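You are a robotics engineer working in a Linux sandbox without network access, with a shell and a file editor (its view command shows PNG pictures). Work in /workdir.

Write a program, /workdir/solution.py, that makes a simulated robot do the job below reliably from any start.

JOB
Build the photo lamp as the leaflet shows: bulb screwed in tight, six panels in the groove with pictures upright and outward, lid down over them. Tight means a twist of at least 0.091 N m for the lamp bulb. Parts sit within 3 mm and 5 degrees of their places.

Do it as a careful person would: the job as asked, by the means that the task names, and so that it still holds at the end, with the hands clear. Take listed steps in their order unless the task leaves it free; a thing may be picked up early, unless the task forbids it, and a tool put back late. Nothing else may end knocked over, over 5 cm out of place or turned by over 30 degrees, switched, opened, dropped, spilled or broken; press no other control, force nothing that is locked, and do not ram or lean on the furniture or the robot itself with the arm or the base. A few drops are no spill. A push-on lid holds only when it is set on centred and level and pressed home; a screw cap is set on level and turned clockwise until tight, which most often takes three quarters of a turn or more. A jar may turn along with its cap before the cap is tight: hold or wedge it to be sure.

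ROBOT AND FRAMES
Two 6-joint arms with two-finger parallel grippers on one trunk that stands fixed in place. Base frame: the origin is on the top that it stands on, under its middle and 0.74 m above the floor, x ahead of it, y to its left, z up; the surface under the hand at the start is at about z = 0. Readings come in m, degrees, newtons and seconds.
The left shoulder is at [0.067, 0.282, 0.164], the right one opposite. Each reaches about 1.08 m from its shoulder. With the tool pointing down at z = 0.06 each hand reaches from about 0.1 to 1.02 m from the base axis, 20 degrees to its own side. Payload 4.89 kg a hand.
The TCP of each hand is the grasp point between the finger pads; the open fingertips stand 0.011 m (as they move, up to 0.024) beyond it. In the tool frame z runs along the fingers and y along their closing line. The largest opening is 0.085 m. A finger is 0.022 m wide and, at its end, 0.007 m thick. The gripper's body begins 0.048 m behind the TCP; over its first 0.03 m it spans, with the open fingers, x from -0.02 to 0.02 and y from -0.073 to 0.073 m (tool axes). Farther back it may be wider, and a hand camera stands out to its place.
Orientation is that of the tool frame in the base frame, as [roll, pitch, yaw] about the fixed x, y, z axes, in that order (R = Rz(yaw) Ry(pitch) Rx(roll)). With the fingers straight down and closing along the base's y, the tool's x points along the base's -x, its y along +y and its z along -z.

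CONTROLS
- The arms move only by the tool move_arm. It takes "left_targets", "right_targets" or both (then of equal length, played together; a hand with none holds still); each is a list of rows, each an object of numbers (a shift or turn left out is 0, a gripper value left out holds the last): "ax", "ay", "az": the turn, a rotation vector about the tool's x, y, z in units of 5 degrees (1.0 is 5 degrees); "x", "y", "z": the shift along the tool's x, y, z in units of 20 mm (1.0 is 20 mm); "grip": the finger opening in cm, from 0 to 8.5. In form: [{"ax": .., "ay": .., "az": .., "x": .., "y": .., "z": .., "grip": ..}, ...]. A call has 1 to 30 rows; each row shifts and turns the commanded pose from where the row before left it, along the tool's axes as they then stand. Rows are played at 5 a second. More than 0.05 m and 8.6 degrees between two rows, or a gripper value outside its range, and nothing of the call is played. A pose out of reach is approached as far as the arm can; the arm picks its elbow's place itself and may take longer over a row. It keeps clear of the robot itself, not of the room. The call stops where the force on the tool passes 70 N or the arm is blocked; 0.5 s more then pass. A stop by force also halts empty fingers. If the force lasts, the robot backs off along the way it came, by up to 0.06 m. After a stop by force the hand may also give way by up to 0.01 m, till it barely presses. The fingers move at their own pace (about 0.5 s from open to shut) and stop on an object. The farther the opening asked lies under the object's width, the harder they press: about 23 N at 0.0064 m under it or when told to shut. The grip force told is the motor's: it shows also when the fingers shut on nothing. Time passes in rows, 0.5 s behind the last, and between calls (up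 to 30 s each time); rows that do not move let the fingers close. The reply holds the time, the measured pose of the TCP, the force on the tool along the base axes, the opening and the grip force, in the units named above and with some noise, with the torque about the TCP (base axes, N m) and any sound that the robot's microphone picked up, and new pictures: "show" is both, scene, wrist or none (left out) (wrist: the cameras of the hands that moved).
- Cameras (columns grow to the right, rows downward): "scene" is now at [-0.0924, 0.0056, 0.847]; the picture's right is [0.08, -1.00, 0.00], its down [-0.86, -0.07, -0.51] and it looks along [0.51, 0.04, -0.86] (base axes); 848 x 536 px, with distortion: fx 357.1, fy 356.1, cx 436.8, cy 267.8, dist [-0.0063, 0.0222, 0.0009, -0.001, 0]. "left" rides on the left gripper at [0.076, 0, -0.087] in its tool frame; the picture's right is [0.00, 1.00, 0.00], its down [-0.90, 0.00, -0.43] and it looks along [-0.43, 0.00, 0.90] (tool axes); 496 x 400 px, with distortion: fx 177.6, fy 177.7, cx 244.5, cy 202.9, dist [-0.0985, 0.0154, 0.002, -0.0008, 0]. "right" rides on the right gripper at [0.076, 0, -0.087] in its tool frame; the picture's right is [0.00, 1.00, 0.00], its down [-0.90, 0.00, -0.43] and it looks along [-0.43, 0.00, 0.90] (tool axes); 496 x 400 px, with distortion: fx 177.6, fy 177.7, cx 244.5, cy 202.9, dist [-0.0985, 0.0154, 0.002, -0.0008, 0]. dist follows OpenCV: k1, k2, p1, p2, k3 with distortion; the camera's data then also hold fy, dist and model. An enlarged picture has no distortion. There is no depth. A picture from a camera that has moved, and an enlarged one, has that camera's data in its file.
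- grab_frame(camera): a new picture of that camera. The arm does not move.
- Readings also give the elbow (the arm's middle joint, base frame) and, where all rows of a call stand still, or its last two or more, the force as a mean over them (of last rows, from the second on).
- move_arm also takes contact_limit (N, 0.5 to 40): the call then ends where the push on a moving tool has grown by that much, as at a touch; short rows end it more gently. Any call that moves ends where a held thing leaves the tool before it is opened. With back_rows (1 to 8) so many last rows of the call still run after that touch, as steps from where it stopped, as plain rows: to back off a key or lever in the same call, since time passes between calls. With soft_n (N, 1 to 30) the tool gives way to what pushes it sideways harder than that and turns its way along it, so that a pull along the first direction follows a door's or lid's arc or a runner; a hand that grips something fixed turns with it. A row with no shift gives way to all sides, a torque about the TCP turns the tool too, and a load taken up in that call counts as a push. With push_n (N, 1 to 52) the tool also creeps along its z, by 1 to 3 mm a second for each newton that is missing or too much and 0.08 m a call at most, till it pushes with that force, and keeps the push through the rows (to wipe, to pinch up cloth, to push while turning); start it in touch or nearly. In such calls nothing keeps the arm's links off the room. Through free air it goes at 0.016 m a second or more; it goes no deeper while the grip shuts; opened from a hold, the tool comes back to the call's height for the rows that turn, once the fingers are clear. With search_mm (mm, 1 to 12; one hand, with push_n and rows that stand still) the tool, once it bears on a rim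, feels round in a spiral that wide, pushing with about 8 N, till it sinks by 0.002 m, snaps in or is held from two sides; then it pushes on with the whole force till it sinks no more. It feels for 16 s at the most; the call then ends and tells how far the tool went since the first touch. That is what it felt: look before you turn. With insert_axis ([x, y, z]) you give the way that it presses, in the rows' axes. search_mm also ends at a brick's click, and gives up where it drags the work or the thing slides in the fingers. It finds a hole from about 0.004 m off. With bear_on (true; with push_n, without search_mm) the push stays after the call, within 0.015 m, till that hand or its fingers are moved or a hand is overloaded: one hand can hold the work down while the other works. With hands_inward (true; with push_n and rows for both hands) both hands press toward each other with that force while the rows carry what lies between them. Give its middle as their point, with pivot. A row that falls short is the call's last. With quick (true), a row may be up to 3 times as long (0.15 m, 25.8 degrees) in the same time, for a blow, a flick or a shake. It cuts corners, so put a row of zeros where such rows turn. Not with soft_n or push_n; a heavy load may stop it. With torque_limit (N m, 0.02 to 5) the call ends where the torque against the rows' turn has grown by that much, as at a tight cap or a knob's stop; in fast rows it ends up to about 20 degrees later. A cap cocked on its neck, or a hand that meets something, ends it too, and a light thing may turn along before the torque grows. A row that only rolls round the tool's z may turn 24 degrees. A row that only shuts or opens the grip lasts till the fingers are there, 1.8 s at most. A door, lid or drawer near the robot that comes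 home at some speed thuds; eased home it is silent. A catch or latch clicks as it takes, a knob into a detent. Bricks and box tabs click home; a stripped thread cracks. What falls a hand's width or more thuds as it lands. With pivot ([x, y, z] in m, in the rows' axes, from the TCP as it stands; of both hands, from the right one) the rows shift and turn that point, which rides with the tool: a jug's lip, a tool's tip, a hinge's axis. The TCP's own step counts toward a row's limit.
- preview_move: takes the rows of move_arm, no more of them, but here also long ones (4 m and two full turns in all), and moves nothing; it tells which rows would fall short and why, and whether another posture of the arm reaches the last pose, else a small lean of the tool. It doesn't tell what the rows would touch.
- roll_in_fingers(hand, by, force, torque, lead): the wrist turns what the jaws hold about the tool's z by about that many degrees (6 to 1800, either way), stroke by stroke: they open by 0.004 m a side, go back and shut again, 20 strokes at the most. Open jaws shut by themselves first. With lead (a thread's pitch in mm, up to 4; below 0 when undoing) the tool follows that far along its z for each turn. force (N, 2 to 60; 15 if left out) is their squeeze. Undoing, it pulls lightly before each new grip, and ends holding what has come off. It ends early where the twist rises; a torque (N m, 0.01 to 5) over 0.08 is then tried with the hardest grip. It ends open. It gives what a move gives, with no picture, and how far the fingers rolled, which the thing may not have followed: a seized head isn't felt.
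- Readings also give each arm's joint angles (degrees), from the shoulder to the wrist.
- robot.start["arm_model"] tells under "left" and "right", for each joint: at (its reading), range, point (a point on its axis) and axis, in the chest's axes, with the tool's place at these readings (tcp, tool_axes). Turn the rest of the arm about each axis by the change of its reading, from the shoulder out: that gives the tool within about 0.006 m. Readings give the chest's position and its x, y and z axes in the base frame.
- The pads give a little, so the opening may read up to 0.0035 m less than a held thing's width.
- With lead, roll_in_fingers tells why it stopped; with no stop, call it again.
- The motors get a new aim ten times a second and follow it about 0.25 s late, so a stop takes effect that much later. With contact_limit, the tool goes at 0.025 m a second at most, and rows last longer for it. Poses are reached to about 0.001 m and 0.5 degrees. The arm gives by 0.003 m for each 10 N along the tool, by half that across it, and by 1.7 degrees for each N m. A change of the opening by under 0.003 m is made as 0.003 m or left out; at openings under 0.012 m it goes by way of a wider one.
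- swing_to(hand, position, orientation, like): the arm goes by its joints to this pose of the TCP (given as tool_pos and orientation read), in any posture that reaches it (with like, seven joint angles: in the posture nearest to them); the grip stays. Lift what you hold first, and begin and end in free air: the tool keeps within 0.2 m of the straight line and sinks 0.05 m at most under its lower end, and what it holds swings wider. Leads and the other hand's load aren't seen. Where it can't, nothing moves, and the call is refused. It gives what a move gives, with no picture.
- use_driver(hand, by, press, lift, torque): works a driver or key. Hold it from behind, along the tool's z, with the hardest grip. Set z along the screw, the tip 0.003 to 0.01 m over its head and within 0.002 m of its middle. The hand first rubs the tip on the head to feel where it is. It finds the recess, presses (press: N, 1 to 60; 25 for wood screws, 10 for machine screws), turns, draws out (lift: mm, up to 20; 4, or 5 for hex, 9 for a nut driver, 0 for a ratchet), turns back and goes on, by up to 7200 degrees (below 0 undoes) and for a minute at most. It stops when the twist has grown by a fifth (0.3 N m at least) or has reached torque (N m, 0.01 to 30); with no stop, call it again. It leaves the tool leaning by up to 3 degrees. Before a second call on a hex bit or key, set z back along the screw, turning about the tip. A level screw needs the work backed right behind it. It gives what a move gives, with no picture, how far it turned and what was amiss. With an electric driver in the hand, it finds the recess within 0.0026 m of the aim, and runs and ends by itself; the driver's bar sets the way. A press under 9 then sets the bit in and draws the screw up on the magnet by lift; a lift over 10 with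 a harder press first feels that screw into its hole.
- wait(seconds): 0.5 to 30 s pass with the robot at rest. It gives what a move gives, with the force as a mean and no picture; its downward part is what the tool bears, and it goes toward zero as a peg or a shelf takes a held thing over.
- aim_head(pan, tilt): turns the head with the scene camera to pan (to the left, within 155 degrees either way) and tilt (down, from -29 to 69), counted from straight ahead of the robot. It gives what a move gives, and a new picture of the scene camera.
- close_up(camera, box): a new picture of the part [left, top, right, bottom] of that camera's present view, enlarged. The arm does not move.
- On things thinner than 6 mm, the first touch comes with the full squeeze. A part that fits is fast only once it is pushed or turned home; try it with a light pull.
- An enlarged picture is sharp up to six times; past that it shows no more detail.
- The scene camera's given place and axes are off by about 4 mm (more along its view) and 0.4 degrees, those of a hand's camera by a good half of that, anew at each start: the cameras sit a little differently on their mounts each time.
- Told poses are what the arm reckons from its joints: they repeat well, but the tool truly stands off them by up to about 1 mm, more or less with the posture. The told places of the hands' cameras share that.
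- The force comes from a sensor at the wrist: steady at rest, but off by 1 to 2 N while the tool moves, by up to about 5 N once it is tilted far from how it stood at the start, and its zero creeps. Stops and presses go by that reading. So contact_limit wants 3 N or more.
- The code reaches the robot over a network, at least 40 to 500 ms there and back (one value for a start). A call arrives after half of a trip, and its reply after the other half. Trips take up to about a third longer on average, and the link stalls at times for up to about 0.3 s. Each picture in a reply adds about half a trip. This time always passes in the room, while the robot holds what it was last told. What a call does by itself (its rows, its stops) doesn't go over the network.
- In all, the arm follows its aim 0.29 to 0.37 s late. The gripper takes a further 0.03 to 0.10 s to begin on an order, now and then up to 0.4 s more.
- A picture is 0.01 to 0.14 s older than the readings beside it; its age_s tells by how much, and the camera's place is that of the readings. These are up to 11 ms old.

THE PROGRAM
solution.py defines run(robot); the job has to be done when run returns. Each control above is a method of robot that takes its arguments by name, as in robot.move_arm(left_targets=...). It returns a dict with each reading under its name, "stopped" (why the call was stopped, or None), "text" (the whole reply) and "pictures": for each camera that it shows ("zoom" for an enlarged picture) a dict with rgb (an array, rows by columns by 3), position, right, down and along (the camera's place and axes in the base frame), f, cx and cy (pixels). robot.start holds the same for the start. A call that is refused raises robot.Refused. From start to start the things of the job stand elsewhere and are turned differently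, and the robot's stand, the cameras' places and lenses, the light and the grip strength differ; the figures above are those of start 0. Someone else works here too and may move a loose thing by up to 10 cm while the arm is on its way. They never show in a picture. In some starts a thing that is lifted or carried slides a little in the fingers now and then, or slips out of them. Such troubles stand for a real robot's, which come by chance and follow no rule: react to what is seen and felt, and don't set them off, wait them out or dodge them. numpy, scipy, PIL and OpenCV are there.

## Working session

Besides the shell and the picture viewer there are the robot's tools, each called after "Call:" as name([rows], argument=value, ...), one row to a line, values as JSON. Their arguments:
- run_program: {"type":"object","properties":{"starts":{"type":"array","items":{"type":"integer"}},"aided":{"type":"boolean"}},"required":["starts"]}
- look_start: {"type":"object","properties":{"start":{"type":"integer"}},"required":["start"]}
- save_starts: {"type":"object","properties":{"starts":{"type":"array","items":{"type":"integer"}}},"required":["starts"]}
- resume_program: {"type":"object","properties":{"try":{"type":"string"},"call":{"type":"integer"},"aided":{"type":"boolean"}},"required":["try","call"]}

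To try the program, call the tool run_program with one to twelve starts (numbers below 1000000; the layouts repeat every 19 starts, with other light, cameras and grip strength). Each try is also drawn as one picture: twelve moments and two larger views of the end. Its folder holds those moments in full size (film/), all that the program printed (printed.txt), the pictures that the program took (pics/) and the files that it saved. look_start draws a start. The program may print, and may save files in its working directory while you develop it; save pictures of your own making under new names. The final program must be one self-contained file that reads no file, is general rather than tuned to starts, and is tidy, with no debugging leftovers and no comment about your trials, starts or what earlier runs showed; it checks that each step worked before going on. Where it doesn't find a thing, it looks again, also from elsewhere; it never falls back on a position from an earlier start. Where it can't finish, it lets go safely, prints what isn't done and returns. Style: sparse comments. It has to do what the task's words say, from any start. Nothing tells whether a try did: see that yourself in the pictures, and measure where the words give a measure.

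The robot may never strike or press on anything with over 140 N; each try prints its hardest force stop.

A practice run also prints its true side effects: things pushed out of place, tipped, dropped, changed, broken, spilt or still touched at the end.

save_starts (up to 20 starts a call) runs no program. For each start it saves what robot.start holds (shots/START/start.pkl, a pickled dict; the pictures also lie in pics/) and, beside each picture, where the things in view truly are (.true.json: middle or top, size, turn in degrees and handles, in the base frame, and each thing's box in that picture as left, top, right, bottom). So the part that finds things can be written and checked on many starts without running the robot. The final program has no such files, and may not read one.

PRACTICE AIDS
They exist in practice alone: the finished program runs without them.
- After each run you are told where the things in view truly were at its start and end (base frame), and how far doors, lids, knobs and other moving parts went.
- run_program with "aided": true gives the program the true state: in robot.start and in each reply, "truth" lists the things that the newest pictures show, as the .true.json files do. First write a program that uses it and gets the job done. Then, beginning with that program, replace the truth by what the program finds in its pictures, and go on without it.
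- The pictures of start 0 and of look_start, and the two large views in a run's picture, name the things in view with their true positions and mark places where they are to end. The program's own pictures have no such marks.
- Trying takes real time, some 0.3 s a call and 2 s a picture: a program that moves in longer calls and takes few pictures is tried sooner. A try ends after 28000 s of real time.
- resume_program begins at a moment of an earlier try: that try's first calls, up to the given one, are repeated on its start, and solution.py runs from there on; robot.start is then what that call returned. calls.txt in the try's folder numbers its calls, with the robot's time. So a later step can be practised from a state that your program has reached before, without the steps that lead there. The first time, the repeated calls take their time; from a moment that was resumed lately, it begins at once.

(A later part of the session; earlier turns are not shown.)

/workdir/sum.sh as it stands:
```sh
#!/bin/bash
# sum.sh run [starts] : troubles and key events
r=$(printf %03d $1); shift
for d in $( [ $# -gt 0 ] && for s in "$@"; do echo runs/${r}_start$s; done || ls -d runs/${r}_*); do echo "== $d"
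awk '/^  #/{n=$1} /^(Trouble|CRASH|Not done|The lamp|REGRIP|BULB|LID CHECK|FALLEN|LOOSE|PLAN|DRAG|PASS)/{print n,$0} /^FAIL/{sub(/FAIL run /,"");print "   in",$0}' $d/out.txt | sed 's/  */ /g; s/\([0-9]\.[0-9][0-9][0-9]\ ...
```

```bash
cd /workdir; cat src/30_see.py
```

```text
# ---------------------------------------------------------------- finding the parts

BENCH = np.array([0.33, -0.08, 0.0]), np.array([0.30, 0.66])


def peaks(score, count, radius):
    score = score.copy()
    for _ in range(count):
        i, j = np.unravel_index(score.argmax(), score.shape)
        yield i, j
        cv2.circle(score, (int(j), int(i)), int(radius), -9.0, -1)


def vote(view, channel, edges, z, yaws, count=3, area=BENCH, step=0.002):
    """The best places (score, pose) for a level outline whose left side is high in the channel."""
    rgb, seen, P = view.plan(area[0] * [1, 1, 0] + z * Z, area[1], step)
    field = slopes(channel(rgb), 1.0, 0.03) * seen[..., None]
    half = int(np.linalg.norm(edges[:, :2], axis=1).max() / step) + 2
    best, which = np.full(seen.shape, -9, np.float32), np.zeros(seen.shape)
    for yaw in yaws:
        e = placed(flat(0, 0, yaw), edges)
        j, i = (e[:, :2] / step + half).round().astype(int).T
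        score = 0
        for k, weights in enumerate((-e[:, 4], e[:, 3])):
            kernel = np.zeros((2 * half + 1,) * 2, np.float32)
            np.add.at(kernel, (i, j), weights / len(e))
            score = score + cv2.filter2D(field[..., k], -1, kernel, borderType=cv2.BORDER_CONSTANT)
        which[score > best] = yaw
        best = np.maximum(best, score)
    return [(best[i, j], flat(*P[i, j, :2], which[i, j])) for i, j in peaks(best, count, 0.04 / step)]


def slid(T, x):
    return nudge(T, [x[0], x[1], 0, 0, 0, x[2]])


def silhouette(edges, low, eye):
    """Of an upright prism with these top edges: the lower edge of each side that faces the eye, else the upper one."""
    facing = ((eye - edges[:, :3]) * np.cross(edges[:, 3:6], Z)).sum(1) > 0
    edges = edges.copy()
    edges[facing, 2] = low
    return edges


def reverse(edges):
    return edges * [1, 1, 1, -1, -1, -1]


def nearest_match(view, T, edges, channel, spread=0.016, swing=6):
    """The place near T where these edges of a thing on the bench fit best."""
    pixel = np.linalg.norm(view.eye - T[:3, 3]) / view.focal[0]
    poses = [slid(T, [0, 0, yaw]) for yaw in steps(swing, 2)]
    shifts = grid(steps(spread, 0.001), steps(spread, 0.001), [0.0])
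    _, k, shift = view.best_shift([placed(P, edges) for P in poses], shifts, channel, max(1.0, 0.0007 / pixel))
    return shifted(poses[k], shift)


def same_way(T, like, period):
    """T turned by a multiple of its symmetry to lie closest to `like`."""
    off = heading(T[:3, :3].T @ like[:3, 0])
    return T @ flat(0, 0, off - wrap(off, period))


# The base: origin on the bench, x towards a corner.

PLATE_EDGES = outline(hexagon(PLATE, PLATE_Z), 20)
RIM_EDGES = outline(hexagon(RIM, PLATE_Z), 14)


def base_hull(B, top=PLATE_Z):
    return apply(B, np.vstack([hexagon(RIM + 0.002, 0), hexagon(RIM + 0.002, top)]))


def groove(B, face):
    """Where a panel's foot belongs; y points outward."""
    return B @ flat(0, 0, 30 + 60 * face) @ flat(GROOVE, 0, -90, GROOVE_Z)


def base_outline(B, eye, filled=()):
    """Its edges, and which of them lie against the inside of a panel. A panel on the near side shows its own edge."""
    edges = np.vstack([PLATE_EDGES, reverse(silhouette(RIM_EDGES, 0, apply(inv(B), eye)))])
    walled = np.zeros(len(edges), bool)
    for face in filled:
        side = slice(20 * face, 20 * face + 20)
        if apply(inv(groove(B, face)), eye)[1] > 0:
            edges[side, :2] *= (GROOVE + PANEL[1] / 2) / PLATE
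        else:
            walled[side] = True
    return edges, walled


def fit_base(view, B, filled=(), slack=(0.002, 0.002, 2), reaches=(5, 3, 2)):
    """Shadows blur the corner between plate and panel, but their hues differ."""
    edges, walled = base_outline(B, view.eye, filled)
    parts = {view: edges[~walled]}
    if walled.any():
        parts[view.through(woodiness)] = reverse(edges[walled])
    fit = Fit(list(parts), lambda x, view: (placed(slid(B, x), parts[view]), 1), slack, reaches)
    return slid(B, fit.x), fit


def base_guesses(view, area=BENCH):
    edges = np.vstack([PLATE_EDGES, reverse(RIM_EDGES)])
    return [B for score, B in vote(view, brightness, edges, PLATE_Z, steps(30, 3), 4, area) if score > 0.2]


def fit_plate(view, B):
    """The base's pose as it seems to a camera that may sit askew, or None."""
    fit = Fit([view], lambda x, _: (placed(nudge(B, x), PLATE_EDGES), 1), [0.005] * 3 + [3] * 3, (max(3, view.focal[0] / 60), 5, 3, 2))
    return nudge(B, fit.x) if fit.good[0].mean() > 0.65 else None


def find_base(view, area=BENCH):
    for B in base_guesses(view, area):
        if fit_plate(view, B) is not None:
            return fit_base(view, B, reaches=(max(3, view.focal[0] / 60), 3))[0]
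    return None


def calibrate(views, bases):
    """The camera's true seat on the hand, from views of the base: (mount, base, miss in pixels)."""
    tips = hexagon(PLATE, PLATE_Z)
    seen = [view.pixels(apply(B, tips)) for view, B in zip(views, bases)]
    start = flat(*bases[0][:2, 3], heading(bases[0][:3, 0]))
    scale = np.array([0.003] * 3 + [0.5] * 3 + [0.02, 0.02, 5])

    def residuals(s):
        x = s * scale
        for view in views:
            view.remount(x[:6])
        P = apply(slid(start, x[6:]), tips)
        return np.r_[np.concatenate([(view.pixels(P) - uv).ravel() for view, uv in zip(views, seen)]) / 0.4, s]

    s = least_squares(residuals, np.zeros(9)).x
    miss = 0.4 * np.sqrt(np.mean(residuals(s)[:-9] ** 2))
    return s[:6] * scale[:6], slid(start, s[6:] * scale[6:]), miss


def switch_face(views, B):
    """The side of the base that bears the red switch."""
    patch = grid(steps(0.006, 0.001), [0.0095, 0.011], np.arange(-0.006, 0.006, 0.001))
    redness = np.zeros(6)
    for face in range(6):
        P = apply(groove(B, face), patch)
        for view in views:
            r, g, b = view.colours(P).T + 6
            redness[face] = max(redness[face], np.percentile(np.log(r / np.maximum(g, b)) * view.sees(P), 85))
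    return int(redness.argmax())


# The panel board: origin on the bench, x across the panels.

BOARD_EDGES = outline(rectangle(0.075, 0.098, BOARD_Z), 24)
HOLDER_EDGES = np.vstack([outline(rectangle(0.0088, 0.0355, HOLDER_Z) + h, 7) for h in HOLDERS])


def board_hull(D):
    return apply(D, corners([-0.075, -0.098, 0], [0.075, 0.098, 0.1]))


def holder(D, k):
    """The foot of the panel in holder k; y points to the board's front."""
    return D @ flat(*HOLDERS[k][:2], 90, BOARD_Z)


def track_board(view, D):
    eye = apply(inv(D), view.eye)
    edges = np.vstack([silhouette(BOARD_EDGES, 0, eye), reverse(silhouette(HOLDER_EDGES, BOARD_Z, eye))])
    D = nearest_match(view, D, edges, woodiness)
    fit = Fit([view.through(woodiness)], lambda x, _: (placed(slid(D, x), edges), 1), (0.002, 0.002, 2), (4, 2))
    return slid(D, fit.x), fit


def find_board(view, area=BENCH):
    edges = np.vstack([BOARD_EDGES, reverse(HOLDER_EDGES[np.abs(HOLDER_EDGES[:, 4]) > 0.5])])
    for score, D in vote(view, woodiness, edges, BOARD_Z + 0.004, steps(90, 3), area=area):
        D, fit = track_board(view, D)
        if score > 0.2 and fit.share > 0.45:
            return D
    return None


# A panel: origin at the middle of its foot, z up, y through the picture.

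PANEL_MIDDLE = pose(PANEL[2] / 2 * Z)


def panel_hull(T, play=0.0, low=0.0):
    """With `play`, it takes in how far the top may lean."""
    return apply(T, np.vstack([rectangle(PANEL[0] / 2, 0.002, low), rectangle(PANEL[0] / 2 + play / 2, 0.002 + play, PANEL[2])]))


def panel_foot(view, T, spread=0.014):
    """A held panel shows edge-on, as a plain strip that ends at its foot: how far that seems off towards the camera."""
    side = np.sign(apply(inv(T), view.eye)[0])
    tick = 0.25 * np.linalg.norm(view.eye - T[:3, 3]) / view.focal[0]
    s = steps(spread, tick)
    strip = np.array([view.colours(apply(T, np.outer(side * (PANEL[0] / 2 + s), X) + y * Y)) for y in (-0.001, 0, 0.001)])
    strip /= strip[:, :16].mean() + 20
    change = 4 * np.linalg.norm(gaussian_filter1d(strip, 4, axis=1, order=1, mode="nearest"), axis=2).mean(0)
    clutter = np.cumsum(np.maximum(change - 0.02, 0)) / 4
    k = np.argmax(np.log1p(change[16:] / 0.02) - 12 * clutter[:-16]) + 16
    return s[k] if change[k] > 0.02 else 0.0


def panel_sideways(view, T):
    """T, leaning in the fingers as the long edges of that strip show."""
    x = np.sign(apply(inv(T), view.eye)[0]) * PANEL[0] / 2
    edges = np.vstack([segment([x, y, 0], [x, y, 0.06], 30, 0.03) for y in (-0.002, 0.002)])
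    top = pose(PANEL[2] * Z)

    def leaning(x):
        return nudge(T @ top, [0, x[0], 0, x[1], 0, 0]) @ inv(top)

    fit = Fit([view], lambda x, _: (placed(leaning(x), edges), 0), [0.0003, 0.5], (4, 2))
    print("sideways", fit.x, fit.share, fit.count)
    return leaning(fit.x) if fit.share > 0.5 else T


def panel_lean(view, T, spread=0.009):
    """How far the top of the panel standing at T lies off along its y, and how clearly it shows."""
    tick = 0.0001
    s = steps(spread + 0.002, tick)
    P = apply(T, grid(steps(0.024, 0.002), s, [PANEL[2]]))
    strip = view.colours(P).reshape(-1, len(s), 3)
    seen = view.sees(P).reshape(-1, len(s)).all(1)
    if seen.sum() < 6:
        return 0.0, 0.0
    profile = strip[seen].mean(0)
    rise = gaussian_filter1d(profile, 3, axis=0, order=1, mode="nearest") * 10 / profile.mean()
    width = int(round(PANEL[1] / tick))
    score = np.sqrt(np.maximum(rise[:-width].mean(1), 0.01) * np.maximum(-rise[width:].min(1), 0.01))
    return s[score.argmax() + width // 2], score.max()


def panel_skin(cell):
    """Points on a panel about its middle, each with its share of the surface as an outward vector."""
    counts = np.ceil(PANEL / cell).astype(int)
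    parts = []
    for k, side in product(range(3), (0.5, -0.5)):
        P = grid(*([side] if i == k else (np.arange(n) + 0.5) / n - 0.5 for i, n in enumerate(counts))) * PANEL
        parts.append(np.c_[P, np.tile(2 * side * np.eye(3)[k] * PANEL[1] / PANEL[k] / len(P), (len(P), 1))])
    return np.vstack(parts)


def middle_of(T):
    return (T @ PANEL_MIDDLE)[:3, 3]


def skin_of(T):
    return apply(T @ PANEL_MIDDLE, panel_skin(0.005)[:, :3])


def panel_colours(view):
    """1 where the picture is warmer than the base's white but less so than wood, else -1; 0 where it is hidden."""
    tint = np.log(cv2.GaussianBlur(view.rgb, (0, 0), 1.0) + 8) - np.log(view.white + 8)
    return np.clip(np.minimum(tint @ [-1, 4, -3] - 0.05, 0.25 - tint @ [1, 0, -1]) / 0.03, -1, 1) * view.free()


def search_panel(views, middle, spread):
    """The pose of a loose panel that covers the most of its colour in all views, by breeding random guesses."""
    maps = [panel_colours(view) for view in views]

    def colour(P, blur):
        for view, image in zip(views, maps):
            u, v = np.moveaxis(np.clip(view.pixels(P).round(), 0, view.size - 1).astype(int), -1, 0)
            yield view.eye, cv2.GaussianBlur(image, (0, 0), blur * view.focal[0] / np.linalg.norm(view.eye - middle))[v, u]

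    def cover(p, R, cell):
        skin = panel_skin(cell)
        P = p[:, None] + skin[:, :3] @ R.transpose(0, 2, 1)
        total = 0
        for eye, value in colour(P, cell / 4):
            facing = np.maximum(np.einsum("nij,ni->nj", R, unit(eye - p)) @ skin[:, 3:].T, 0)
            total += (value * facing * np.sum((eye - middle) ** 2) / ((eye - P) ** 2).sum(2)).sum(1)
        return total / len(views) + 30 * np.minimum(P[..., 2].min(1) + 0.001, 0)

    rng = np.random.default_rng(0)
    p = grid(steps(spread, 0.006), steps(spread, 0.006), np.arange(0.002, 0.06, 0.008)) + middle * [1, 1, 0]
    p = p[rng.choice(np.argsort(-sum(value for _, value in colour(p, 0.01)))[:len(p) // 25 + 60], 20000)]
    angles = np.c_[rng.normal(0, 10, len(p)), rng.normal(90, 3 + 1200 * p[:, 2]), rng.uniform(0, 360, len(p))]
    R = Rotation.from_euler("yxz", angles, degrees=True).as_matrix()
    for size in np.geomspace(0.008, 0.0004, 18):
        cell = np.clip(4 * size, 0.004, 0.015)
        score = cover(p, R, cell)
        best = np.argsort(-score)[:int(size / 0.0001)]
        parents = rng.choice(best, int(100000 * cell))
        noise = rng.normal(0, size, (len(parents), 6)) * rng.random((len(parents), 1))
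        p, R = np.r_[p[best], p[parents] + noise[:, :3]], np.r_[R[best], R[parents] @ turn(1500 * noise[:, 3:])]
    return score.max(), pose(p[0], R[0]) @ inv(PANEL_MIDDLE)


def panel_face(T, eye):
    """The face that the eye sees, in the panel's axes: x across it, y along it, z out of it."""
    side = np.sign(apply(inv(T), eye)[1])
    return PANEL_MIDDLE @ pose(side * PANEL[1] / 2 * Y, turn(-90 * side * X))


def fit_panel(views, T, reaches=(5, 3, 2)):
    def moved(x):
        return nudge(T @ PANEL_MIDDLE, x) @ inv(PANEL_MIDDLE)

    edges, shapes = outline(rectangle(PANEL[0] / 2, PANEL[2] / 2, 0), 16), {}
    for view in views:
        face = panel_face(T, view.eye)
        shapes[view] = placed(face, silhouette(edges, -PANEL[1], apply(inv(T @ face), view.eye)))
    fit = Fit(views, lambda x, view: (placed(moved(x), shapes[view]), 0), [0.002] * 3 + [2] * 3, reaches)
    return moved(fit.x), fit


def read_panel(views, T):
    """The turn that puts the picture at +y and upright, or None. The margin under the picture is the wider one."""
    frame = reverse(outline(rectangle(0.0265, 0.0342, 0), 16))
    shifts = grid(steps(0.0015, 0.0005), [0.0], steps(0.004, 0.0002)) @ T[:3, :3].T
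    sightings = []
    for view in views:
        face = panel_face(T, view.eye)
        score, _, shift = view.best_shift([placed(T @ face, frame)], shifts, brightness, 1.2)
        print("reading", round(score, 2), round(shift @ T[:3, 2] * 1000, 1), unit(apply(inv(T @ face), view.eye))[2].round(2))
        if score > 0.35 and unit(apply(inv(T @ face), view.eye))[2] > 0.55:
            sightings.append([face[1, 2], shift @ T[:3, 2]])
    front, up = np.mean(sightings or [[0, 0]], axis=0)
    if abs(front) < 0.5 or not 0.0007 < abs(up) < 0.003:
        return None
    return PANEL_MIDDLE @ pose(R=np.diag(np.sign([front * up, front, up]))) @ inv(PANEL_MIDDLE)


# The lid: origin at the middle of its lower edge, x towards a corner.

LID_EDGES = outline(hexagon(RIM, LID_TOP), 16)


def lid_hull(T):
    return apply(T, np.vstack([hexagon(RIM + 0.001, 0), hexagon(RIM + 0.001, LID_TOP), KNOB_TOP * Z]))


def fit_lid(views, T, slack=(0.005, 0.005, 0.005, 6, 6, 3), reaches=(12, 6, 3, 2)):
    shapes = {id(view): np.vstack([silhouette(LID_EDGES, 0, apply(inv(T), view.eye)), circle(0.011, KNOB_TOP, 24)]) for view in views}
    signs = np.r_[-np.ones(len(LID_EDGES)), np.zeros(24)]
    fit = Fit(views, lambda x, view: (placed(nudge(T, x), shapes[id(view)]), signs), slack, reaches)
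    return nudge(T, fit.x), fit


def find_lid(view, area=BENCH):
    score, T = vote(view, darkness, LID_EDGES, BOARD_Z + LID_TOP, steps(30, 3), 1, area)[0]
    return shifted(T, BOARD_Z * Z) if score > 0.5 else None


# The bulb: origin at the tip of its thread, z towards the dome.

def bulb_hull(T):
    rings = ((0.004, 0), (0.0135, 0.015), (0.0135, 0.058), (0.007, BULB_LENGTH + 0.001))
    return apply(T, np.vstack([circle(r, z, 12)[:, :3] for r, z in rings]))


def bulb_outline(T, eye):
    """Its silhouette in its own axes, running anticlockwise as the eye sees it."""
    eye = apply(inv(T), eye)
    near = np.hypot(*eye[:2])
    facing = flat(0, 0, heading(eye))
    edge = np.arccos(min(BULB_R / max(near, 1e-6), 0.9))
    x, y = BULB_R * np.cos(edge), BULB_R * np.sin(edge)
    parts = [segment([x, y, COLLAR], [x, y, DOME], 16), segment([x, -y, DOME], [x, -y, COLLAR], 16)]

    sight = np.array([near, 0, eye[2] - DOME])
    toward, sine = unit(sight), BULB_R / np.linalg.norm(sight)
    up = np.cross(toward, Y)
    a = np.linspace(0.15, np.pi - 0.15, 20)[:, None]
    rim = 0.985 * BULB_R * (sine * toward + np.sqrt(1 - sine ** 2) * (np.cos(a) * Y + np.sin(a) * up))
    parts.append(np.c_[DOME * Z + rim, np.cos(a) * up - np.sin(a) * Y])

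    slant = np.degrees(np.arctan2(near, eye[2] - COLLAR))
    radius, z, side = (BULB_R, COLLAR, 1) if slant < 35 else (0.0095, 0.013, 1 if slant < 90 else -1)
    a = np.linspace(-1.0, 1.0, 10)
    parts.append(np.c_[side * radius * np.cos(a), radius * np.sin(a), z + 0 * a, -side * np.sin(a), np.cos(a), 0 * a])
    return placed(facing, np.vstack(parts))


def fit_bulb(views, T, slack, reaches=(8, 4, 2)):
    """slack is for shifts along and turns about the bulb's axes; the turns are about its middle."""
    def moved(x):
        return nudge(T @ pose(0.035 * Z), np.r_[x, 0]) @ pose(-0.035 * Z)

    shapes = {id(view): bulb_outline(T, view.eye) for view in views}
    fit = Fit(views, lambda x, view: (placed(moved(x), shapes[id(view)]), 0), slack, reaches)
    return moved(fit.x), fit


def lying_bulb(middle, yaw):
    """x points down, z along the heading yaw."""
    axis = turn(yaw * Z) @ X
    return pose(middle - 0.04 * axis, np.c_[-Z, np.cross(axis, -Z), axis])


def white_spots(view, count=5):
    """Middles of white patches about as wide as the bulb, clearest first."""
    step = 0.002
    rgb, seen, P = view.plan(BENCH[0] + (BOARD_Z + BULB_R) * Z, BENCH[1], step)
    white = whiteness(rgb)
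    small, large = (cv2.morphologyEx(white, cv2.MORPH_OPEN, cv2.getStructuringElement(cv2.MORPH_ELLIPSE, (k, k)))
                    for k in (9, 23))
    score = cv2.GaussianBlur((small - large) * (small - np.median(white[seen]) > 0) * seen, (0, 0), 4)
    return [P[i, j] for i, j in peaks(score, count, 0.045 / step) if score[i, j] > 0.06]


def find_bulb(view, spot, spread=0.018):
    """The bulb near a spot of the picture, lying or standing in its ring: (score, pose), or None."""
    def at(z):
        return view.eye + (spot - view.eye) * (z - view.eye[2]) / (spot[2] - view.eye[2])

    shifts = grid(steps(spread, 0.002), steps(spread, 0.002), [0.0])
    blur = max(1.0, 0.0012 * view.focal[0] / np.linalg.norm(spot - view.eye))
    lying = [lying_bulb(at(BOARD_Z + BULB_R), yaw) for yaw in range(0, 360, 10)]
    first = lying[view.best_shift([placed(T, bulb_outline(T, view.eye)) for T in lying], shifts, whiteness, blur)[1]]
    middle, yaw = apply(first, 0.04 * Z), heading(first[:3, 2])
    guesses = [(lying_bulb(middle, yaw + flip), [0.004, 0.004, 0.004, 8, 1]) for flip in (0, 180)]
    guesses.append((pose(at(0.05) - 0.04 * Z), [0.004, 0.004, 0.001, 2, 2]))
    results = []
    for T, slack in guesses:
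        shape = placed(T, bulb_outline(T, view.eye))
        T = shifted(T, view.best_shift([shape], shifts, whiteness, blur)[2])
        T, fit = fit_bulb([view], T, slack, (3 * blur, 1.5 * blur, 2))
        score = view.best_shift([placed(T, bulb_outline(T, view.eye))], np.zeros((1, 3)), whiteness, 1.5)[0]
        body, thread = (np.median(brightness(view.colours(apply(T, grid(steps(0.003, 0.003), steps(0.003, 0.003), z)))))
                        for z in ([0.03, 0.04, 0.05], [0.003, 0.005, 0.007]))
        if T[2, 2] < 0.7:
            score += 0.3 * np.clip(body - thread - 0.35, -1, 0)
        results.append((score * (0.5 + 0.5 * fit.share), T))
    return max(results, key=lambda result: result[0])


# The leaflet: origin at the middle of its foot, x to its back.

def leaflet_points(T, step=0.02):
    y, z = grid(steps(0.22, step), np.arange(0, 0.281, step)).T
    return apply(T, np.c_[0.4 * z, y, z])


def find_leaflet(view):
    foot = segment(0.21 * Y, -0.21 * Y, 100, 0)
    score, T = vote(view, brightness, foot, 0.0, steps(36, 1.5), 1, (np.array([0.46, -0.1, 0]), [0.16, 0.6]), 0.004)[0]
    return T if score > 0.4 else None
```

```bash
cd /workdir; cat src/50_bulb.py src/70_lid.py dev.py
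```

```text
# ---------------------------------------------------------------- the bulb

def pinch(place, R, tilt, depth, width):
    """Tool pose whose fingertips, shut to this width, pass a place by `depth`; it tilts about the closing line."""
    return backed(pose(place, R @ turn(tilt * Y)), fingertip(width) - depth + 0.0001 * abs(tilt))


# Tool poses in the bulb's axes, the upright ones first. For a lying bulb x points down.
BULB_GRASPS = {
    "dome": [pinch(DOME * Z, downward(Z, yaw)[:3, :3], tilt, 0.021, 2 * BULB_R)
             for tilt in (0, 15, -15, 25, -25, 35, -35, 42, -42) for yaw in range(0, 360, 30)],
    "neck": [pinch(0.022 * Z, np.c_[-side * Z, side * Y, X], side * tilt, 0.0098, 2 * BULB_R)
             for tilt in (0, -15, 15, -25, -35) for side in (1, -1)],
    "ends": [pinch(BULB_LENGTH / 2 * Z, np.c_[side * Y, side * Z, X], tilt, 0.0098, BULB_LENGTH)
             for tilt in (0, 12, -12, 22, -22, 30, -30, 38, -38) for side in (1, -1)]}
SPAN = {"dome": 2 * BULB_R, "neck": 2 * BULB_R, "ends": BULB_LENGTH}
NEXT_GRASPS = {"ends": ("neck", [flat(0, 0, spin) @ G for spin in (130, -130) for G in BULB_GRASPS["neck"][:2]]),
               "neck": ("dome", [pinch(DOME * Z, np.c_[X, -Y, -Z], 0, 0.015, 2 * BULB_R)])}
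ENTRY_Z, TIGHT = 0.0355, 0.13


def grasp_kind(arm):
    axis = arm.held[:3, 2]
    return "ends" if abs(axis[1]) > 0.7 else "dome" if axis[2] < -0.6 else "neck"


def stands_upright(bulb):
    return bulb[2, 2] > 0.7


def squared(bulb):
    """The bulb's pose, made plumb or level."""
    middle = apply(bulb, 0.04 * Z)
    return pose(middle - 0.04 * Z) if stands_upright(bulb) else lying_bulb(middle, heading(bulb[:3, 2]))


def locate_bulb(bench):
    bench.bulb = None
    for view in bench.overviews(bench.right):
        bench.mask(view, "lid")
        guesses = sorted((find_bulb(view, spot) for spot in white_spots(view)), key=lambda guess: -guess[0])
        print("bulb guesses", [(round(s, 2), T[:3, 3]) for s, T in guesses])
        for score, T in guesses[:2]:
            if score > 0.45:
                spot = apply(T, 0.04 * Z)
                score, T = find_bulb(bench.look(bench.right, spot + corners([-0.06] * 3, [0.06] * 3)), spot)
                print("bulb near", spot, score, T[:3, 3], T[:3, 2])
                if score > 0.55:
                    bench.bulb = T
                    return
    raise Trouble("can't find the bulb")


def plan_bulb(bench):
    """An arm and a grasp; the kinds of grasp that have failed least come first."""
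    kinds = ["dome"] if stands_upright(bench.bulb) else sorted(("neck", "ends"), key=bench.failed.count)
    for margin, kind, arm in product((0.02, 0.01, 0.004), kinds, (bench.right, bench.left)):
        for G in BULB_GRASPS[kind]:
            grasp = squared(bench.bulb) @ G
            if bench.fits(arm, [grasp, backed(grasp, 0.055), backed(grasp, 0.1), shifted(grasp, 0.02 * Z)], margin):
                return arm, kind, G
    raise Trouble("the bulb is out of reach")


def pick_bulb(bench):
    locate_bulb(bench)
    arm, kind, G = plan_bulb(bench)
    print("BULB", arm.name, kind, angle(-Z, (squared(bench.bulb) @ G)[:3, 2]))
    views = []
    for distance in (0.10, 0.055):
        bench.go(arm, backed(squared(bench.bulb) @ G, distance), 0.085)
        views.append(bench.look(arm, bulb_hull(bench.bulb), past=("bulb",)))
        slack = [0.003, 0.003, 0.003, 2, 2] if kind == "dome" else [0.005, 0.003, 0.003, 4, 0.5]
        bench.bulb, fit = fit_bulb(views, bench.bulb, slack, (20, 10, 5, 3))
        print("bulb fit", fit.x, fit.share, apply(bench.bulb, 0.033 * Z), bench.bulb[:3, 2])
        if fit.good[-1].sum() < 0.5 * fit.seen[-1].sum():
            raise Trouble("the bulb has moved")
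    grasp = squared(bench.bulb) @ G
    arm.move(backed(grasp, 0.035), SPAN[kind] + SPARE)
    bench.failed.append(kind)
    if arm.feel(grasp, 6.0) and gap(arm.tool, grasp)[0] > 0.003:
        raise Trouble("something is in the way of the fingers at the bulb")
    arm.close_on("bulb", bench.bulb, SPAN[kind])
    bench.failed.pop()
    bench.bulb = None
    out = shifted(arm.aim, 0.02 * Z)
    arm.play(route(arm.aim, out, step=0.005) + route(out, backed(out, 0.05), step=0.015))
    return arm


def see_held_bulb(bench, arm, watchers, slack):
    views = [bench.look(watcher, np.vstack([bulb_hull(T) for T in arm.slides()]), past=("load", "panels"))
             for watcher in watchers]
    for view in views[1:]:
        view.hidden += views[0].own
    T, fit = max((fit_bulb(views, T, slack, (14, 7, 3)) for T in arm.slides()), key=lambda result: result[1].share)
    print("held bulb", (inv(arm.thing) @ T)[:3, 3] * 1000, fit.share, fit.count)
    if fit.share > 0.5:
        arm.held = inv(arm.tool) @ T


def pass_bulb(bench, giver):
    """The other hand takes the bulb: from between its ends by the neck, from the neck by the dome."""
    taker = bench.other(giver)
    kind, grasps = NEXT_GRASPS[grasp_kind(giver)]
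    giver.held = giver.held @ flat(0, 0, heading(giver.held[2]))
    G = bench.meet(giver, grasps)
    see_held_bulb(bench, giver, (giver, taker), [0.002, 0.001, 0.003, 1, 4])
    taker.take_from(giver, G, SPAN[kind])
    see_held_bulb(bench, taker, (taker, giver), [0.001, 0.0005, 0.001, 0.5, 2])
    return taker


def free_arc(bench, arm, tool_at):
    """The longest clockwise turn (first yaw, degrees) that the hand can make over the socket."""
    obstacles = bench.obstacles(arm, bench.berth(bench.other(arm)))
    best, run = [], []
    for yaw in range(180, -541, -10):
        T = tool_at(yaw)
        run = run + [yaw] if arm.reaches(T, 2) and arm.room(T, obstacles).min() > 0.008 else []
        best = max(best, run, key=len)
    if len(best) < 7:
        raise Trouble("there is no room to turn the hand over the socket")
    return best[0], min(best[0] - best[-1], 240)


def helix(start, centre, degrees, step=8.0):
    """Poses that turn clockwise about an upright axis and sink with the thread."""
    turns = np.linspace(0, degrees, int(np.ceil(abs(degrees) / step)) + 1)[1:]
    return [flat(*centre[:2], -a, -PITCH * a / 360) @ pose(-centre * [1, 1, 0]) @ start for a in turns]


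def start_thread(bench, arm):
    """Sets the held bulb into the socket and gives it its first turn."""
    def tool_for(z, yaw):
        axis = arm.held[:3, 2]
        R = downward(Z, yaw)[:3, :3] @ turn(angle(axis, -Z) * unit(np.cross(axis, -Z) + 1e-12))
        return pose(bench.base[:3, 3] + z * Z - R @ arm.held[:3, 3], R)

    for _ in range(4):
        yaw, arc = free_arc(bench, arm, lambda yaw: tool_for(ENTRY_Z, yaw))
        bench.go(arm, tool_for(SOCKET_Z + 0.03, yaw))
        if bench.see_base(arm) and gap(arm.aim, tool_for(SOCKET_Z + 0.03, yaw))[0] < 0.005:
            break
    see_held_bulb(bench, arm, (arm,), [0.0005, 0.0003, 0.002, 0.3, 2])
    arm.settle(tool_for(SOCKET_Z + 0.022, yaw))
    touched = arm.feel(tool_for(SOCKET_Z + 0.003, yaw), 4.0, 0.003) or arm.feel(tool_for(ENTRY_Z - 0.008, yaw), 4.0, 0.001)
    off = arm.thing[:3, 3] - bench.base[:3, 3] - ENTRY_Z * Z
    print("tip", off * 1000)
    if not touched or np.hypot(*off[:2]) > 0.003 or off[2] > 0.012:
        raise Trouble("the bulb does not enter the socket")
    arm.move(shifted(arm.aim, -0.001 * Z))
    arm.follow(helix(arm.aim, bench.base[:3, 3], arc), torque_limit=0.09)
    arm.let_go(2 * BULB_R + SPARE)
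    bench.turned = arc
    arm.move(backed(arm.aim, 0.045), step=0.015)


def tighten(arm):
    """Presses the base down through the bulb and turns on in small steps; gives the twist that lasted."""
    arm.move(shifted(arm.aim, -0.003 * Z))
    twists = [0.0] * 3
    for _ in range(24):
        arm.follow(route(arm.aim, arm.aim @ flat(0, 0, 2.5), swing=1.3))
        twists.append(arm.read("ft_torque")[2])
        if twists[-1] > 0.25 or min(twists[-3:]) > 0.155:
            break
    print("twists", twists)
    return np.mean(twists[-3:])


def screw_tight(bench):
    def bulb():
        return bench.base @ pose(max(ENTRY_Z - PITCH * bench.turned / 360, BULB_HOME) * Z)

    def tool_at(yaw):
        return downward(apply(bulb(), 0.051 * Z), yaw)

    arm = min((bench.left, bench.right), key=lambda arm: gap(arm.aim, bench.base)[0])
    for _ in range(4):
        yaw, arc = free_arc(bench, arm, tool_at)
        bench.go(arm, backed(tool_at(yaw), 0.05), 2 * BULB_R + SPARE)
        if bench.see_base(arm) and gap(arm.aim, backed(tool_at(yaw), 0.05))[0] < 0.005:
            break
    for _ in range(2400 // arc):
        if arm.feel(tool_at(yaw), 6.0) and gap(arm.tool, tool_at(yaw))[0] > 0.004:
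            raise Trouble("something is in the way of the fingers at the socket")
        idle = arm.read("ft_torque")[2]
        arm.grip(0.0)
        if arm.width < BULB_R:
            bench.turned = None
            raise Trouble("the bulb is not in its socket")
        turned = bench.turned
        arm.move(shifted(arm.aim, -0.002 * Z))
        stopped = arm.follow(helix(arm.aim, arm.aim[:3, 3], arc, 8.0 if turned + arc < 1000 else 3.0), torque_limit=0.07)
        firm = stopped and tighten(arm) - idle > TIGHT
        bench.turned = turned + (yaw - heading(-arm.aim[:3, 0]) + 20) % 360 - 20
        bench.tight = firm and bench.turned > 500
        print("turned", bench.turned, firm)
        if firm and not bench.tight:
            arm.play(helix(arm.aim, arm.aim[:3, 3], turned - bench.turned))
            bench.turned = turned
        arm.let_go(2 * BULB_R + SPARE)
        if bench.tight:
            return arm.move(shifted(arm.aim, 0.06 * Z))
        arm.play(arm.way([arm.aim, shifted(tool_at(yaw), 0.004 * Z)]))
    raise Trouble("the bulb does not get tight")


def fit_the_bulb(bench):
    if bench.turned is None:
        arm = bench.carrier() or pick_bulb(bench)
        while grasp_kind(arm) != "dome":
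            arm = pass_bulb(bench, arm)
        start_thread(bench, arm)
    screw_tight(bench)


# ---------------------------------------------------------------- the lid

# Tool poses in the lid's axes, the upright ones first.
LID_GRASPS = [downward(0.0215 * Z, yaw) @ pose(R=turn(tilt * Y)) @ pose(-(0.016 + 0.0001 * abs(tilt)) * Z)
              for tilt in (0, 10, -10, 18, -18, 26, -26, 34, -34) for yaw in range(0, 360, 30)]
LID_OPENING = 0.05
PANEL_TOP, LID_DEPTH = GROOVE_Z + PANEL[2], 0.008


def lid_seats(bench, arm, G):
    """The lid's places on top of the panels that the arm reaches with this grasp."""
    seats = [bench.base @ flat(0, 0, yaw, PANEL_TOP) for yaw in range(0, 360, 60)]
    return [T for T in seats if bench.fits(arm, [shifted(T @ G, z * Z) for z in (-0.01, 0.04)], 0.008)]


def plan_lid(bench):
    for arm in (bench.right, bench.left):
        for G in LID_GRASPS:
            if bench.fits(arm, [shifted(bench.lid @ G, z * Z) for z in (0, 0.06, 0.12)]) and lid_seats(bench, arm, G):
                return arm, G
    raise Trouble("the lid is out of reach")


def pick_lid(bench):
    arm, G = plan_lid(bench)
    views = []
    for height in (0.12, 0.06):
        bench.go(arm, shifted(bench.lid @ G, height * Z), LID_OPENING)
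        views.append(bench.look(arm, lid_hull(bench.lid)))
        T, fit = fit_lid(views, bench.lid, reaches=(20, 10, 4, 2))
        print("lid", fit.x, fit.share, T[:3, 3], T[:3, 2])
        if fit.good[-1].sum() < 0.55 * fit.seen[-1].sum():
            bench.lid = None
            raise Trouble("the lid has moved")
        bench.lid = T
    grasp = bench.lid @ G
    arm.move(backed(grasp, 0.03))
    if arm.feel(grasp) and gap(arm.tool, grasp)[0] > 0.004:
        raise Trouble("something is in the way of the fingers at the lid")
    arm.close_on("lid", bench.lid, 2 * KNOB_R)
    bench.lid = None
    arm.play(route(arm.aim, shifted(arm.aim, 0.03 * Z), step=0.01) + route(shifted(arm.aim, 0.03 * Z), shifted(arm.aim, 0.13 * Z), step=0.02))
    see_held_lid(bench, arm)
    return arm


def see_held_lid(bench, arm):
    view = bench.look(arm, lid_hull(arm.thing), past=("load", "panels", "bulb"))
    fits = [fit_lid([view], T, (0.002, 0.002, 0.002, 2, 2, 2), (20, 10, 4, 2)) for T in arm.slides()]
    T, fit = max(fits, key=lambda result: result[1].count)
    print("held lid", (inv(arm.thing) @ T)[:3, 3] * 1000, turn_of((inv(arm.thing) @ T)[:3, :3]), fit.share, fit.count)
    if fit.share > 0.55:
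        arm.held = inv(arm.tool) @ T


def seat_lid(bench, arm, leans):
    """Lowers the lid over the panels; tells whether it went down."""
    normals = np.array([groove(bench.base, face)[:3, 1] for face in range(6)])
    shifts = grid(steps(0.002, 0.0002), steps(0.002, 0.0002), [0.0])
    shift = shifts[((shifts @ normals.T - leans) ** 4).sum(1).argmin()]
    seat = min(lid_seats(bench, arm, inv(arm.held)), key=lambda T: gap(T, arm.aim @ arm.held)[1])

    def tool_for(height, offset=np.zeros(3)):
        return shifted(seat, offset + height * Z) @ inv(arm.held)

    def depth():
        return PANEL_TOP - arm.thing[2, 3]

    bench.go(arm, tool_for(0.035))
    for offset in [shift, *(shift + 0.0015 * normals[[0, 2, 4]])]:
        see_held_lid(bench, arm)
        if not any(arm.feel(tool_for(height, offset), 5.0, step) for height, step in ((0.008, 0.003), (0.003, 0.002), (-0.013, 0.001))):
            break
        print("lid depth", depth() * 1000, (inv(seat) @ arm.thing)[:2, 3] * 1000)
        if depth() > LID_DEPTH - 0.0025:
            arm.settle(tool_for(0.002 - LID_DEPTH), 0.001)
            arm.feel(shifted(arm.tool, -0.008 * Z), 12.0, 0.001)
            print("pressed", depth() * 1000, (inv(seat) @ arm.thing)[:2, 3] * 1000)
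            bench.lid = arm.thing
            arm.let_go(LID_OPENING)
            arm.move(backed(arm.aim, 0.05), step=0.01)
            return True
        arm.move(tool_for(0.02), step=0.005)
    arm.move(tool_for(0.04), step=0.005)
    return False


def check_lid(bench, arm):
    """Looks whether the lid lies level, centred and fully down."""
    seat = same_way(bench.base @ pose((PANEL_TOP - LID_DEPTH) * Z), bench.lid, 60)
    T, fit = fit_lid([bench.look(arm, lid_hull(seat), past=("panels", "bulb"))], bench.lid, reaches=(20, 10, 4, 2))
    print("LID CHECK", (inv(seat) @ T)[:3, 3] * 1000, turn_of((inv(seat) @ T)[:3, :3]), fit.share)
    bench.lid = T
    if fit.share < 0.55 or gap(seat, T)[0] > 0.003 or gap(seat, T)[1] > 3:
        raise Trouble("the lid does not sit right")


def fit_the_lid(bench):
    arm = bench.carrier()
    if arm is None and (bench.lid is None or bench.lid[2, 3] < PANEL_TOP / 2):
        bench.lid = bench.search(bench.right, "lid", find_lid)
        leans = right_the_panels(bench, plan_lid(bench)[0])
        arm = pick_lid(bench)
    else:
        arm = arm or pick_lid(bench)
        leans = right_the_panels(bench, bench.other(arm))
    if not seat_lid(bench, arm, leans):
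        raise Trouble("the lid does not go down over the panels")
    check_lid(bench, arm)
    bench.closed = True


import pickle,glob,sys
for f in sorted(glob.glob('/workdir/src/[1-8]*.py')): exec(compile(open(f).read(),f,'exec'))
np.set_printoptions(precision=4,suppress=True,linewidth=200,legacy='1.25')
def load(run,start='*'):
    d=glob.glob(f'/workdir/runs/{int(run):03d}_start{start}')[0]
    out=[]
    with open(d+'/views.pkl','rb') as f:
        while True:
            try: s=pickle.load(f)
            except EOFError: break
            v=View.__new__(View);v.own=[];v.__dict__.update(s);v.rgb=v.rgb.astype(np.float32);out.append(v)
    return out
def draw(v,pts=(),scale=2,hid=False,gain=1):
    im=cv2.resize(np.clip(v.rgb*gain,0,255).astype(np.uint8),None,fx=scale,fy=scale,interpolation=cv2.INTER_CUBIC)
    if hid:
        m=cv2.resize(v.cover(v.own+v.hidden),None,fx=scale,fy=scale,interpolation=cv2.INTER_NEAREST)>0
        im[m]=im[m]*0.7+np.array([0,0,70])
    for P,col in pts:
        if len(P):
          for u in (v.pixels(np.asarray(P)[:,:3])+.5)*scale-.5: cv2.circle(im,(int(np.clip(u[0],-9e3,9e3)*16),int(np.clip(u[1],-9e3,9e3)*16)),20,col,-1,cv2.LINE_AA,4)
    return im
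def fitpts(f,E,i=0):
    return [(E[f.good[i]],(0,255,0)),(E[f.seen[i]&~f.good[i]],(255,0,0))]
def sheet(ims,cols,out='/workdir/m1.png'):
    w=max(i.shape[1] for i in ims);h=max(i.shape[0] for i in ims)
    W=np.zeros((h*((len(ims)+cols-1)//cols),w*cols,3),np.uint8)
    for k,i in enumerate(ims): W[(k//cols)*h:(k//cols)*h+i.shape[0],(k%cols)*w:(k%cols)*w+i.shape[1]]=i
    cv2.imwrite(out,W[...,::-1])
def plot(x,y,marks=(),top=.08,w=1200,h=120):
    im=np.full((h,w,3),255,np.uint8);u=(x-x[0])/(x[-1]-x[0])*(w-1);v=h-1-np.clip(y/top,0,1)*(h-2)
    cv2.polylines(im,[np.c_[u,v].astype(np.int32)],False,(0,0,0))
    for m in marks: cv2.circle(im,(int(u[m]),int(v[m])),4,(255,0,0),-1)
    return im
```

```bash
cd /workdir; N=30 ./sum.sh 28 13 3 12
```

```text
== runs/028_start13
#33 BULB right neck 0.0
#128 FALLEN ('panel', 0) [0.321 0.010 0.163]
#130 Trouble with panel 1 of 6: the panel slipped out of the fingers
in fit_a_panel seat_panel insert_panel <genexpr> feel follow follow check_hold
#152 LOOSE 0.498 [0.318 0.013 0.061] [ 0.053 -0.997 0.057] [-0.217 0.044 0.975 ] 0.703 135
#152 PLAN left 0.004 [0. 0. 0.064] [ 0.217 -0.044 -0.975 ] False
#170 REGRIP
#175 Trouble with panel 1 of 6: the panel does not find the base's rim
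in fit_a_panel seat_panel regrip_panel
#184 REGRIP
#189 Trouble with panel 1 of 6: the panel does not find the base's rim
in fit_a_panel seat_panel regrip_panel
#198 REGRIP
#203 Trouble with panel 1 of 6: the panel does not find the base's rim
in fit_a_panel seat_panel regrip_panel
#212 REGRIP
#217 Trouble with panel 1 of 6: the panel does not find the base's rim
in fit_a_panel seat_panel regrip_panel
#226 REGRIP
#231 Trouble with panel 1 of 6: the panel does not find the base's rim
in fit_a_panel seat_panel regrip_panel
#240 REGRIP
#245 Trouble with panel 1 of 6: the panel does not find the base's rim
in fit_a_panel seat_panel regrip_panel
#254 REGRIP
#259 Trouble with panel 1 of 6: the panel does not find the base's rim
in fit_a_panel seat_panel regrip_panel
#264 Not done: panel 1 of 6, and all that follows it in the leaflet.
== runs/028_start3
#33 BULB right neck 0.0
#71 Trouble with the bulb: the bulb does not enter the socket
in fit_the_bulb start_thread
#135 FALLEN ('panel', 0) [0.242 0.179 0.197]
#137 Trouble with panel 1 of 6: the panel slipped out of the fingers
in fit_a_panel pick_panel move play follow follow check_hold
#159 LOOSE 0.393 [0.251 0.177 0.051 ] [ 0.856 0.018 -0.515] [0.514 0.031 0.856] 0.753 61
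#159 PLAN right 0.059 [-0. -0.011 0.064] [ 0.484 0.000 -0.874] False
#191 PASS left [0. 0. 0.026] [-0. 0. 1.]
#203 PASS right [0. 0.01 0.045] [ 0. -1. 0.]
#215 PASS left [0. 0. 0.064] [ 0.374 0. -0.927]
#229 REGRIP
#277 FALLEN ('panel', 2) [0.245 0.178 0.195]
#279 Trouble with panel 3 of 6: the panel slipped out of the fingers
in fit_a_panel pick_panel move play follow follow check_hold
#302 LOOSE 1.088 [0.217 0.175 0.025] [-0.003 0.047 0.998] [-0.998 -0.057 -0.000] 0.708 136
#302 PLAN right 0.059 [0. 0.01 0.018] [ 0.003 -0.047 -0.998] False
#318 PASS left [0. 0. 0.064] [ 0. 0. -1.]
2 #332 REGRIP
#398 FALLEN ('panel', 4) [ 0.259 -0.037 0.172 ]
#400 Trouble with panel 5 of 6: the panel slipped out of the fingers
in fit_a_panel seat_panel insert_panel <genexpr> feel follow follow check_hold
#422 LOOSE 0.463 [ 0.257 -0.037 0.056] [-0.719 0.690 -0.067] [-0.051 0.043 0.997] 0.638 106
#422 PLAN left 0.004 [0. 0. 0.064] [ 0.051 -0.043 -0.997] False
#445 REGRIP
#585 LID CHECK [ 0.549 -0.604 0.894] [ 0.050 -0.190 0.163] 0.766
#588 The lamp is built.
== runs/028_start12
#33 BULB right neck 0.0
#41 Trouble with the bulb: the bulb has moved
in fit_the_bulb pick_bulb
#49 BULB right neck 0.0
#141 FALLEN ('panel', 0) [0.312 0.115 0.196]
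#145 Trouble with panel 1 of 6: the panel slipped out of the fingers
in fit_a_panel seat_panel go travel play follow follow check_hold
#166 LOOSE 0.921 [0.266 0.094 0.007] [ 0.012 -0.116 0.993] [-0.975 -0.219 -0.013] 0.743 139
#166 PLAN right 0.059 [-0. 0.011 0.075 ] [ 0.240 0.169 -0.955] False
#184 PASS left [0. 0. 0.064] [ 0. 0. -1.]
#198 REGRIP
#250 FALLEN ('panel', 2) [0.279 0.032 0.140]
#252 Trouble with panel 3 of 6: the panel slipped out of the fingers
in fit_a_panel seat_panel insert_panel <genexpr> feel follow follow check_hold
#275 LOOSE 0.481 [0.277 0.034 0.057] [ 0.684 -0.727 0.051] [-0.035 0.036 0.998] 0.668 107
#275 PLAN left 0.004 [-0. 0. 0.064] [ 0.035 -0.036 -0.998] False
#292 REGRIP
#344 FALLEN ('panel', 4) [ 0.263 -0.020 0.180]
#346 Trouble with panel 5 of 6: the panel slipped out of the fingers
in fit_a_panel seat_panel insert_panel <genexpr> feel follow follow check_hold
#370 LOOSE 0.459 [ 0.261 -0.021 0.057 ] [-0.972 -0.226 -0.045] [-0.044 -0.009 0.998] 0.735 117
#370 PLAN left 0.004 [-0. -0. 0.064] [ 0.044 0.009 -0.998] False
#393 REGRIP
#563 LID CHECK [-0.502 0.278 1.587] [0.082 0.167 0.345] 0.707
#566 The lamp is built.
```

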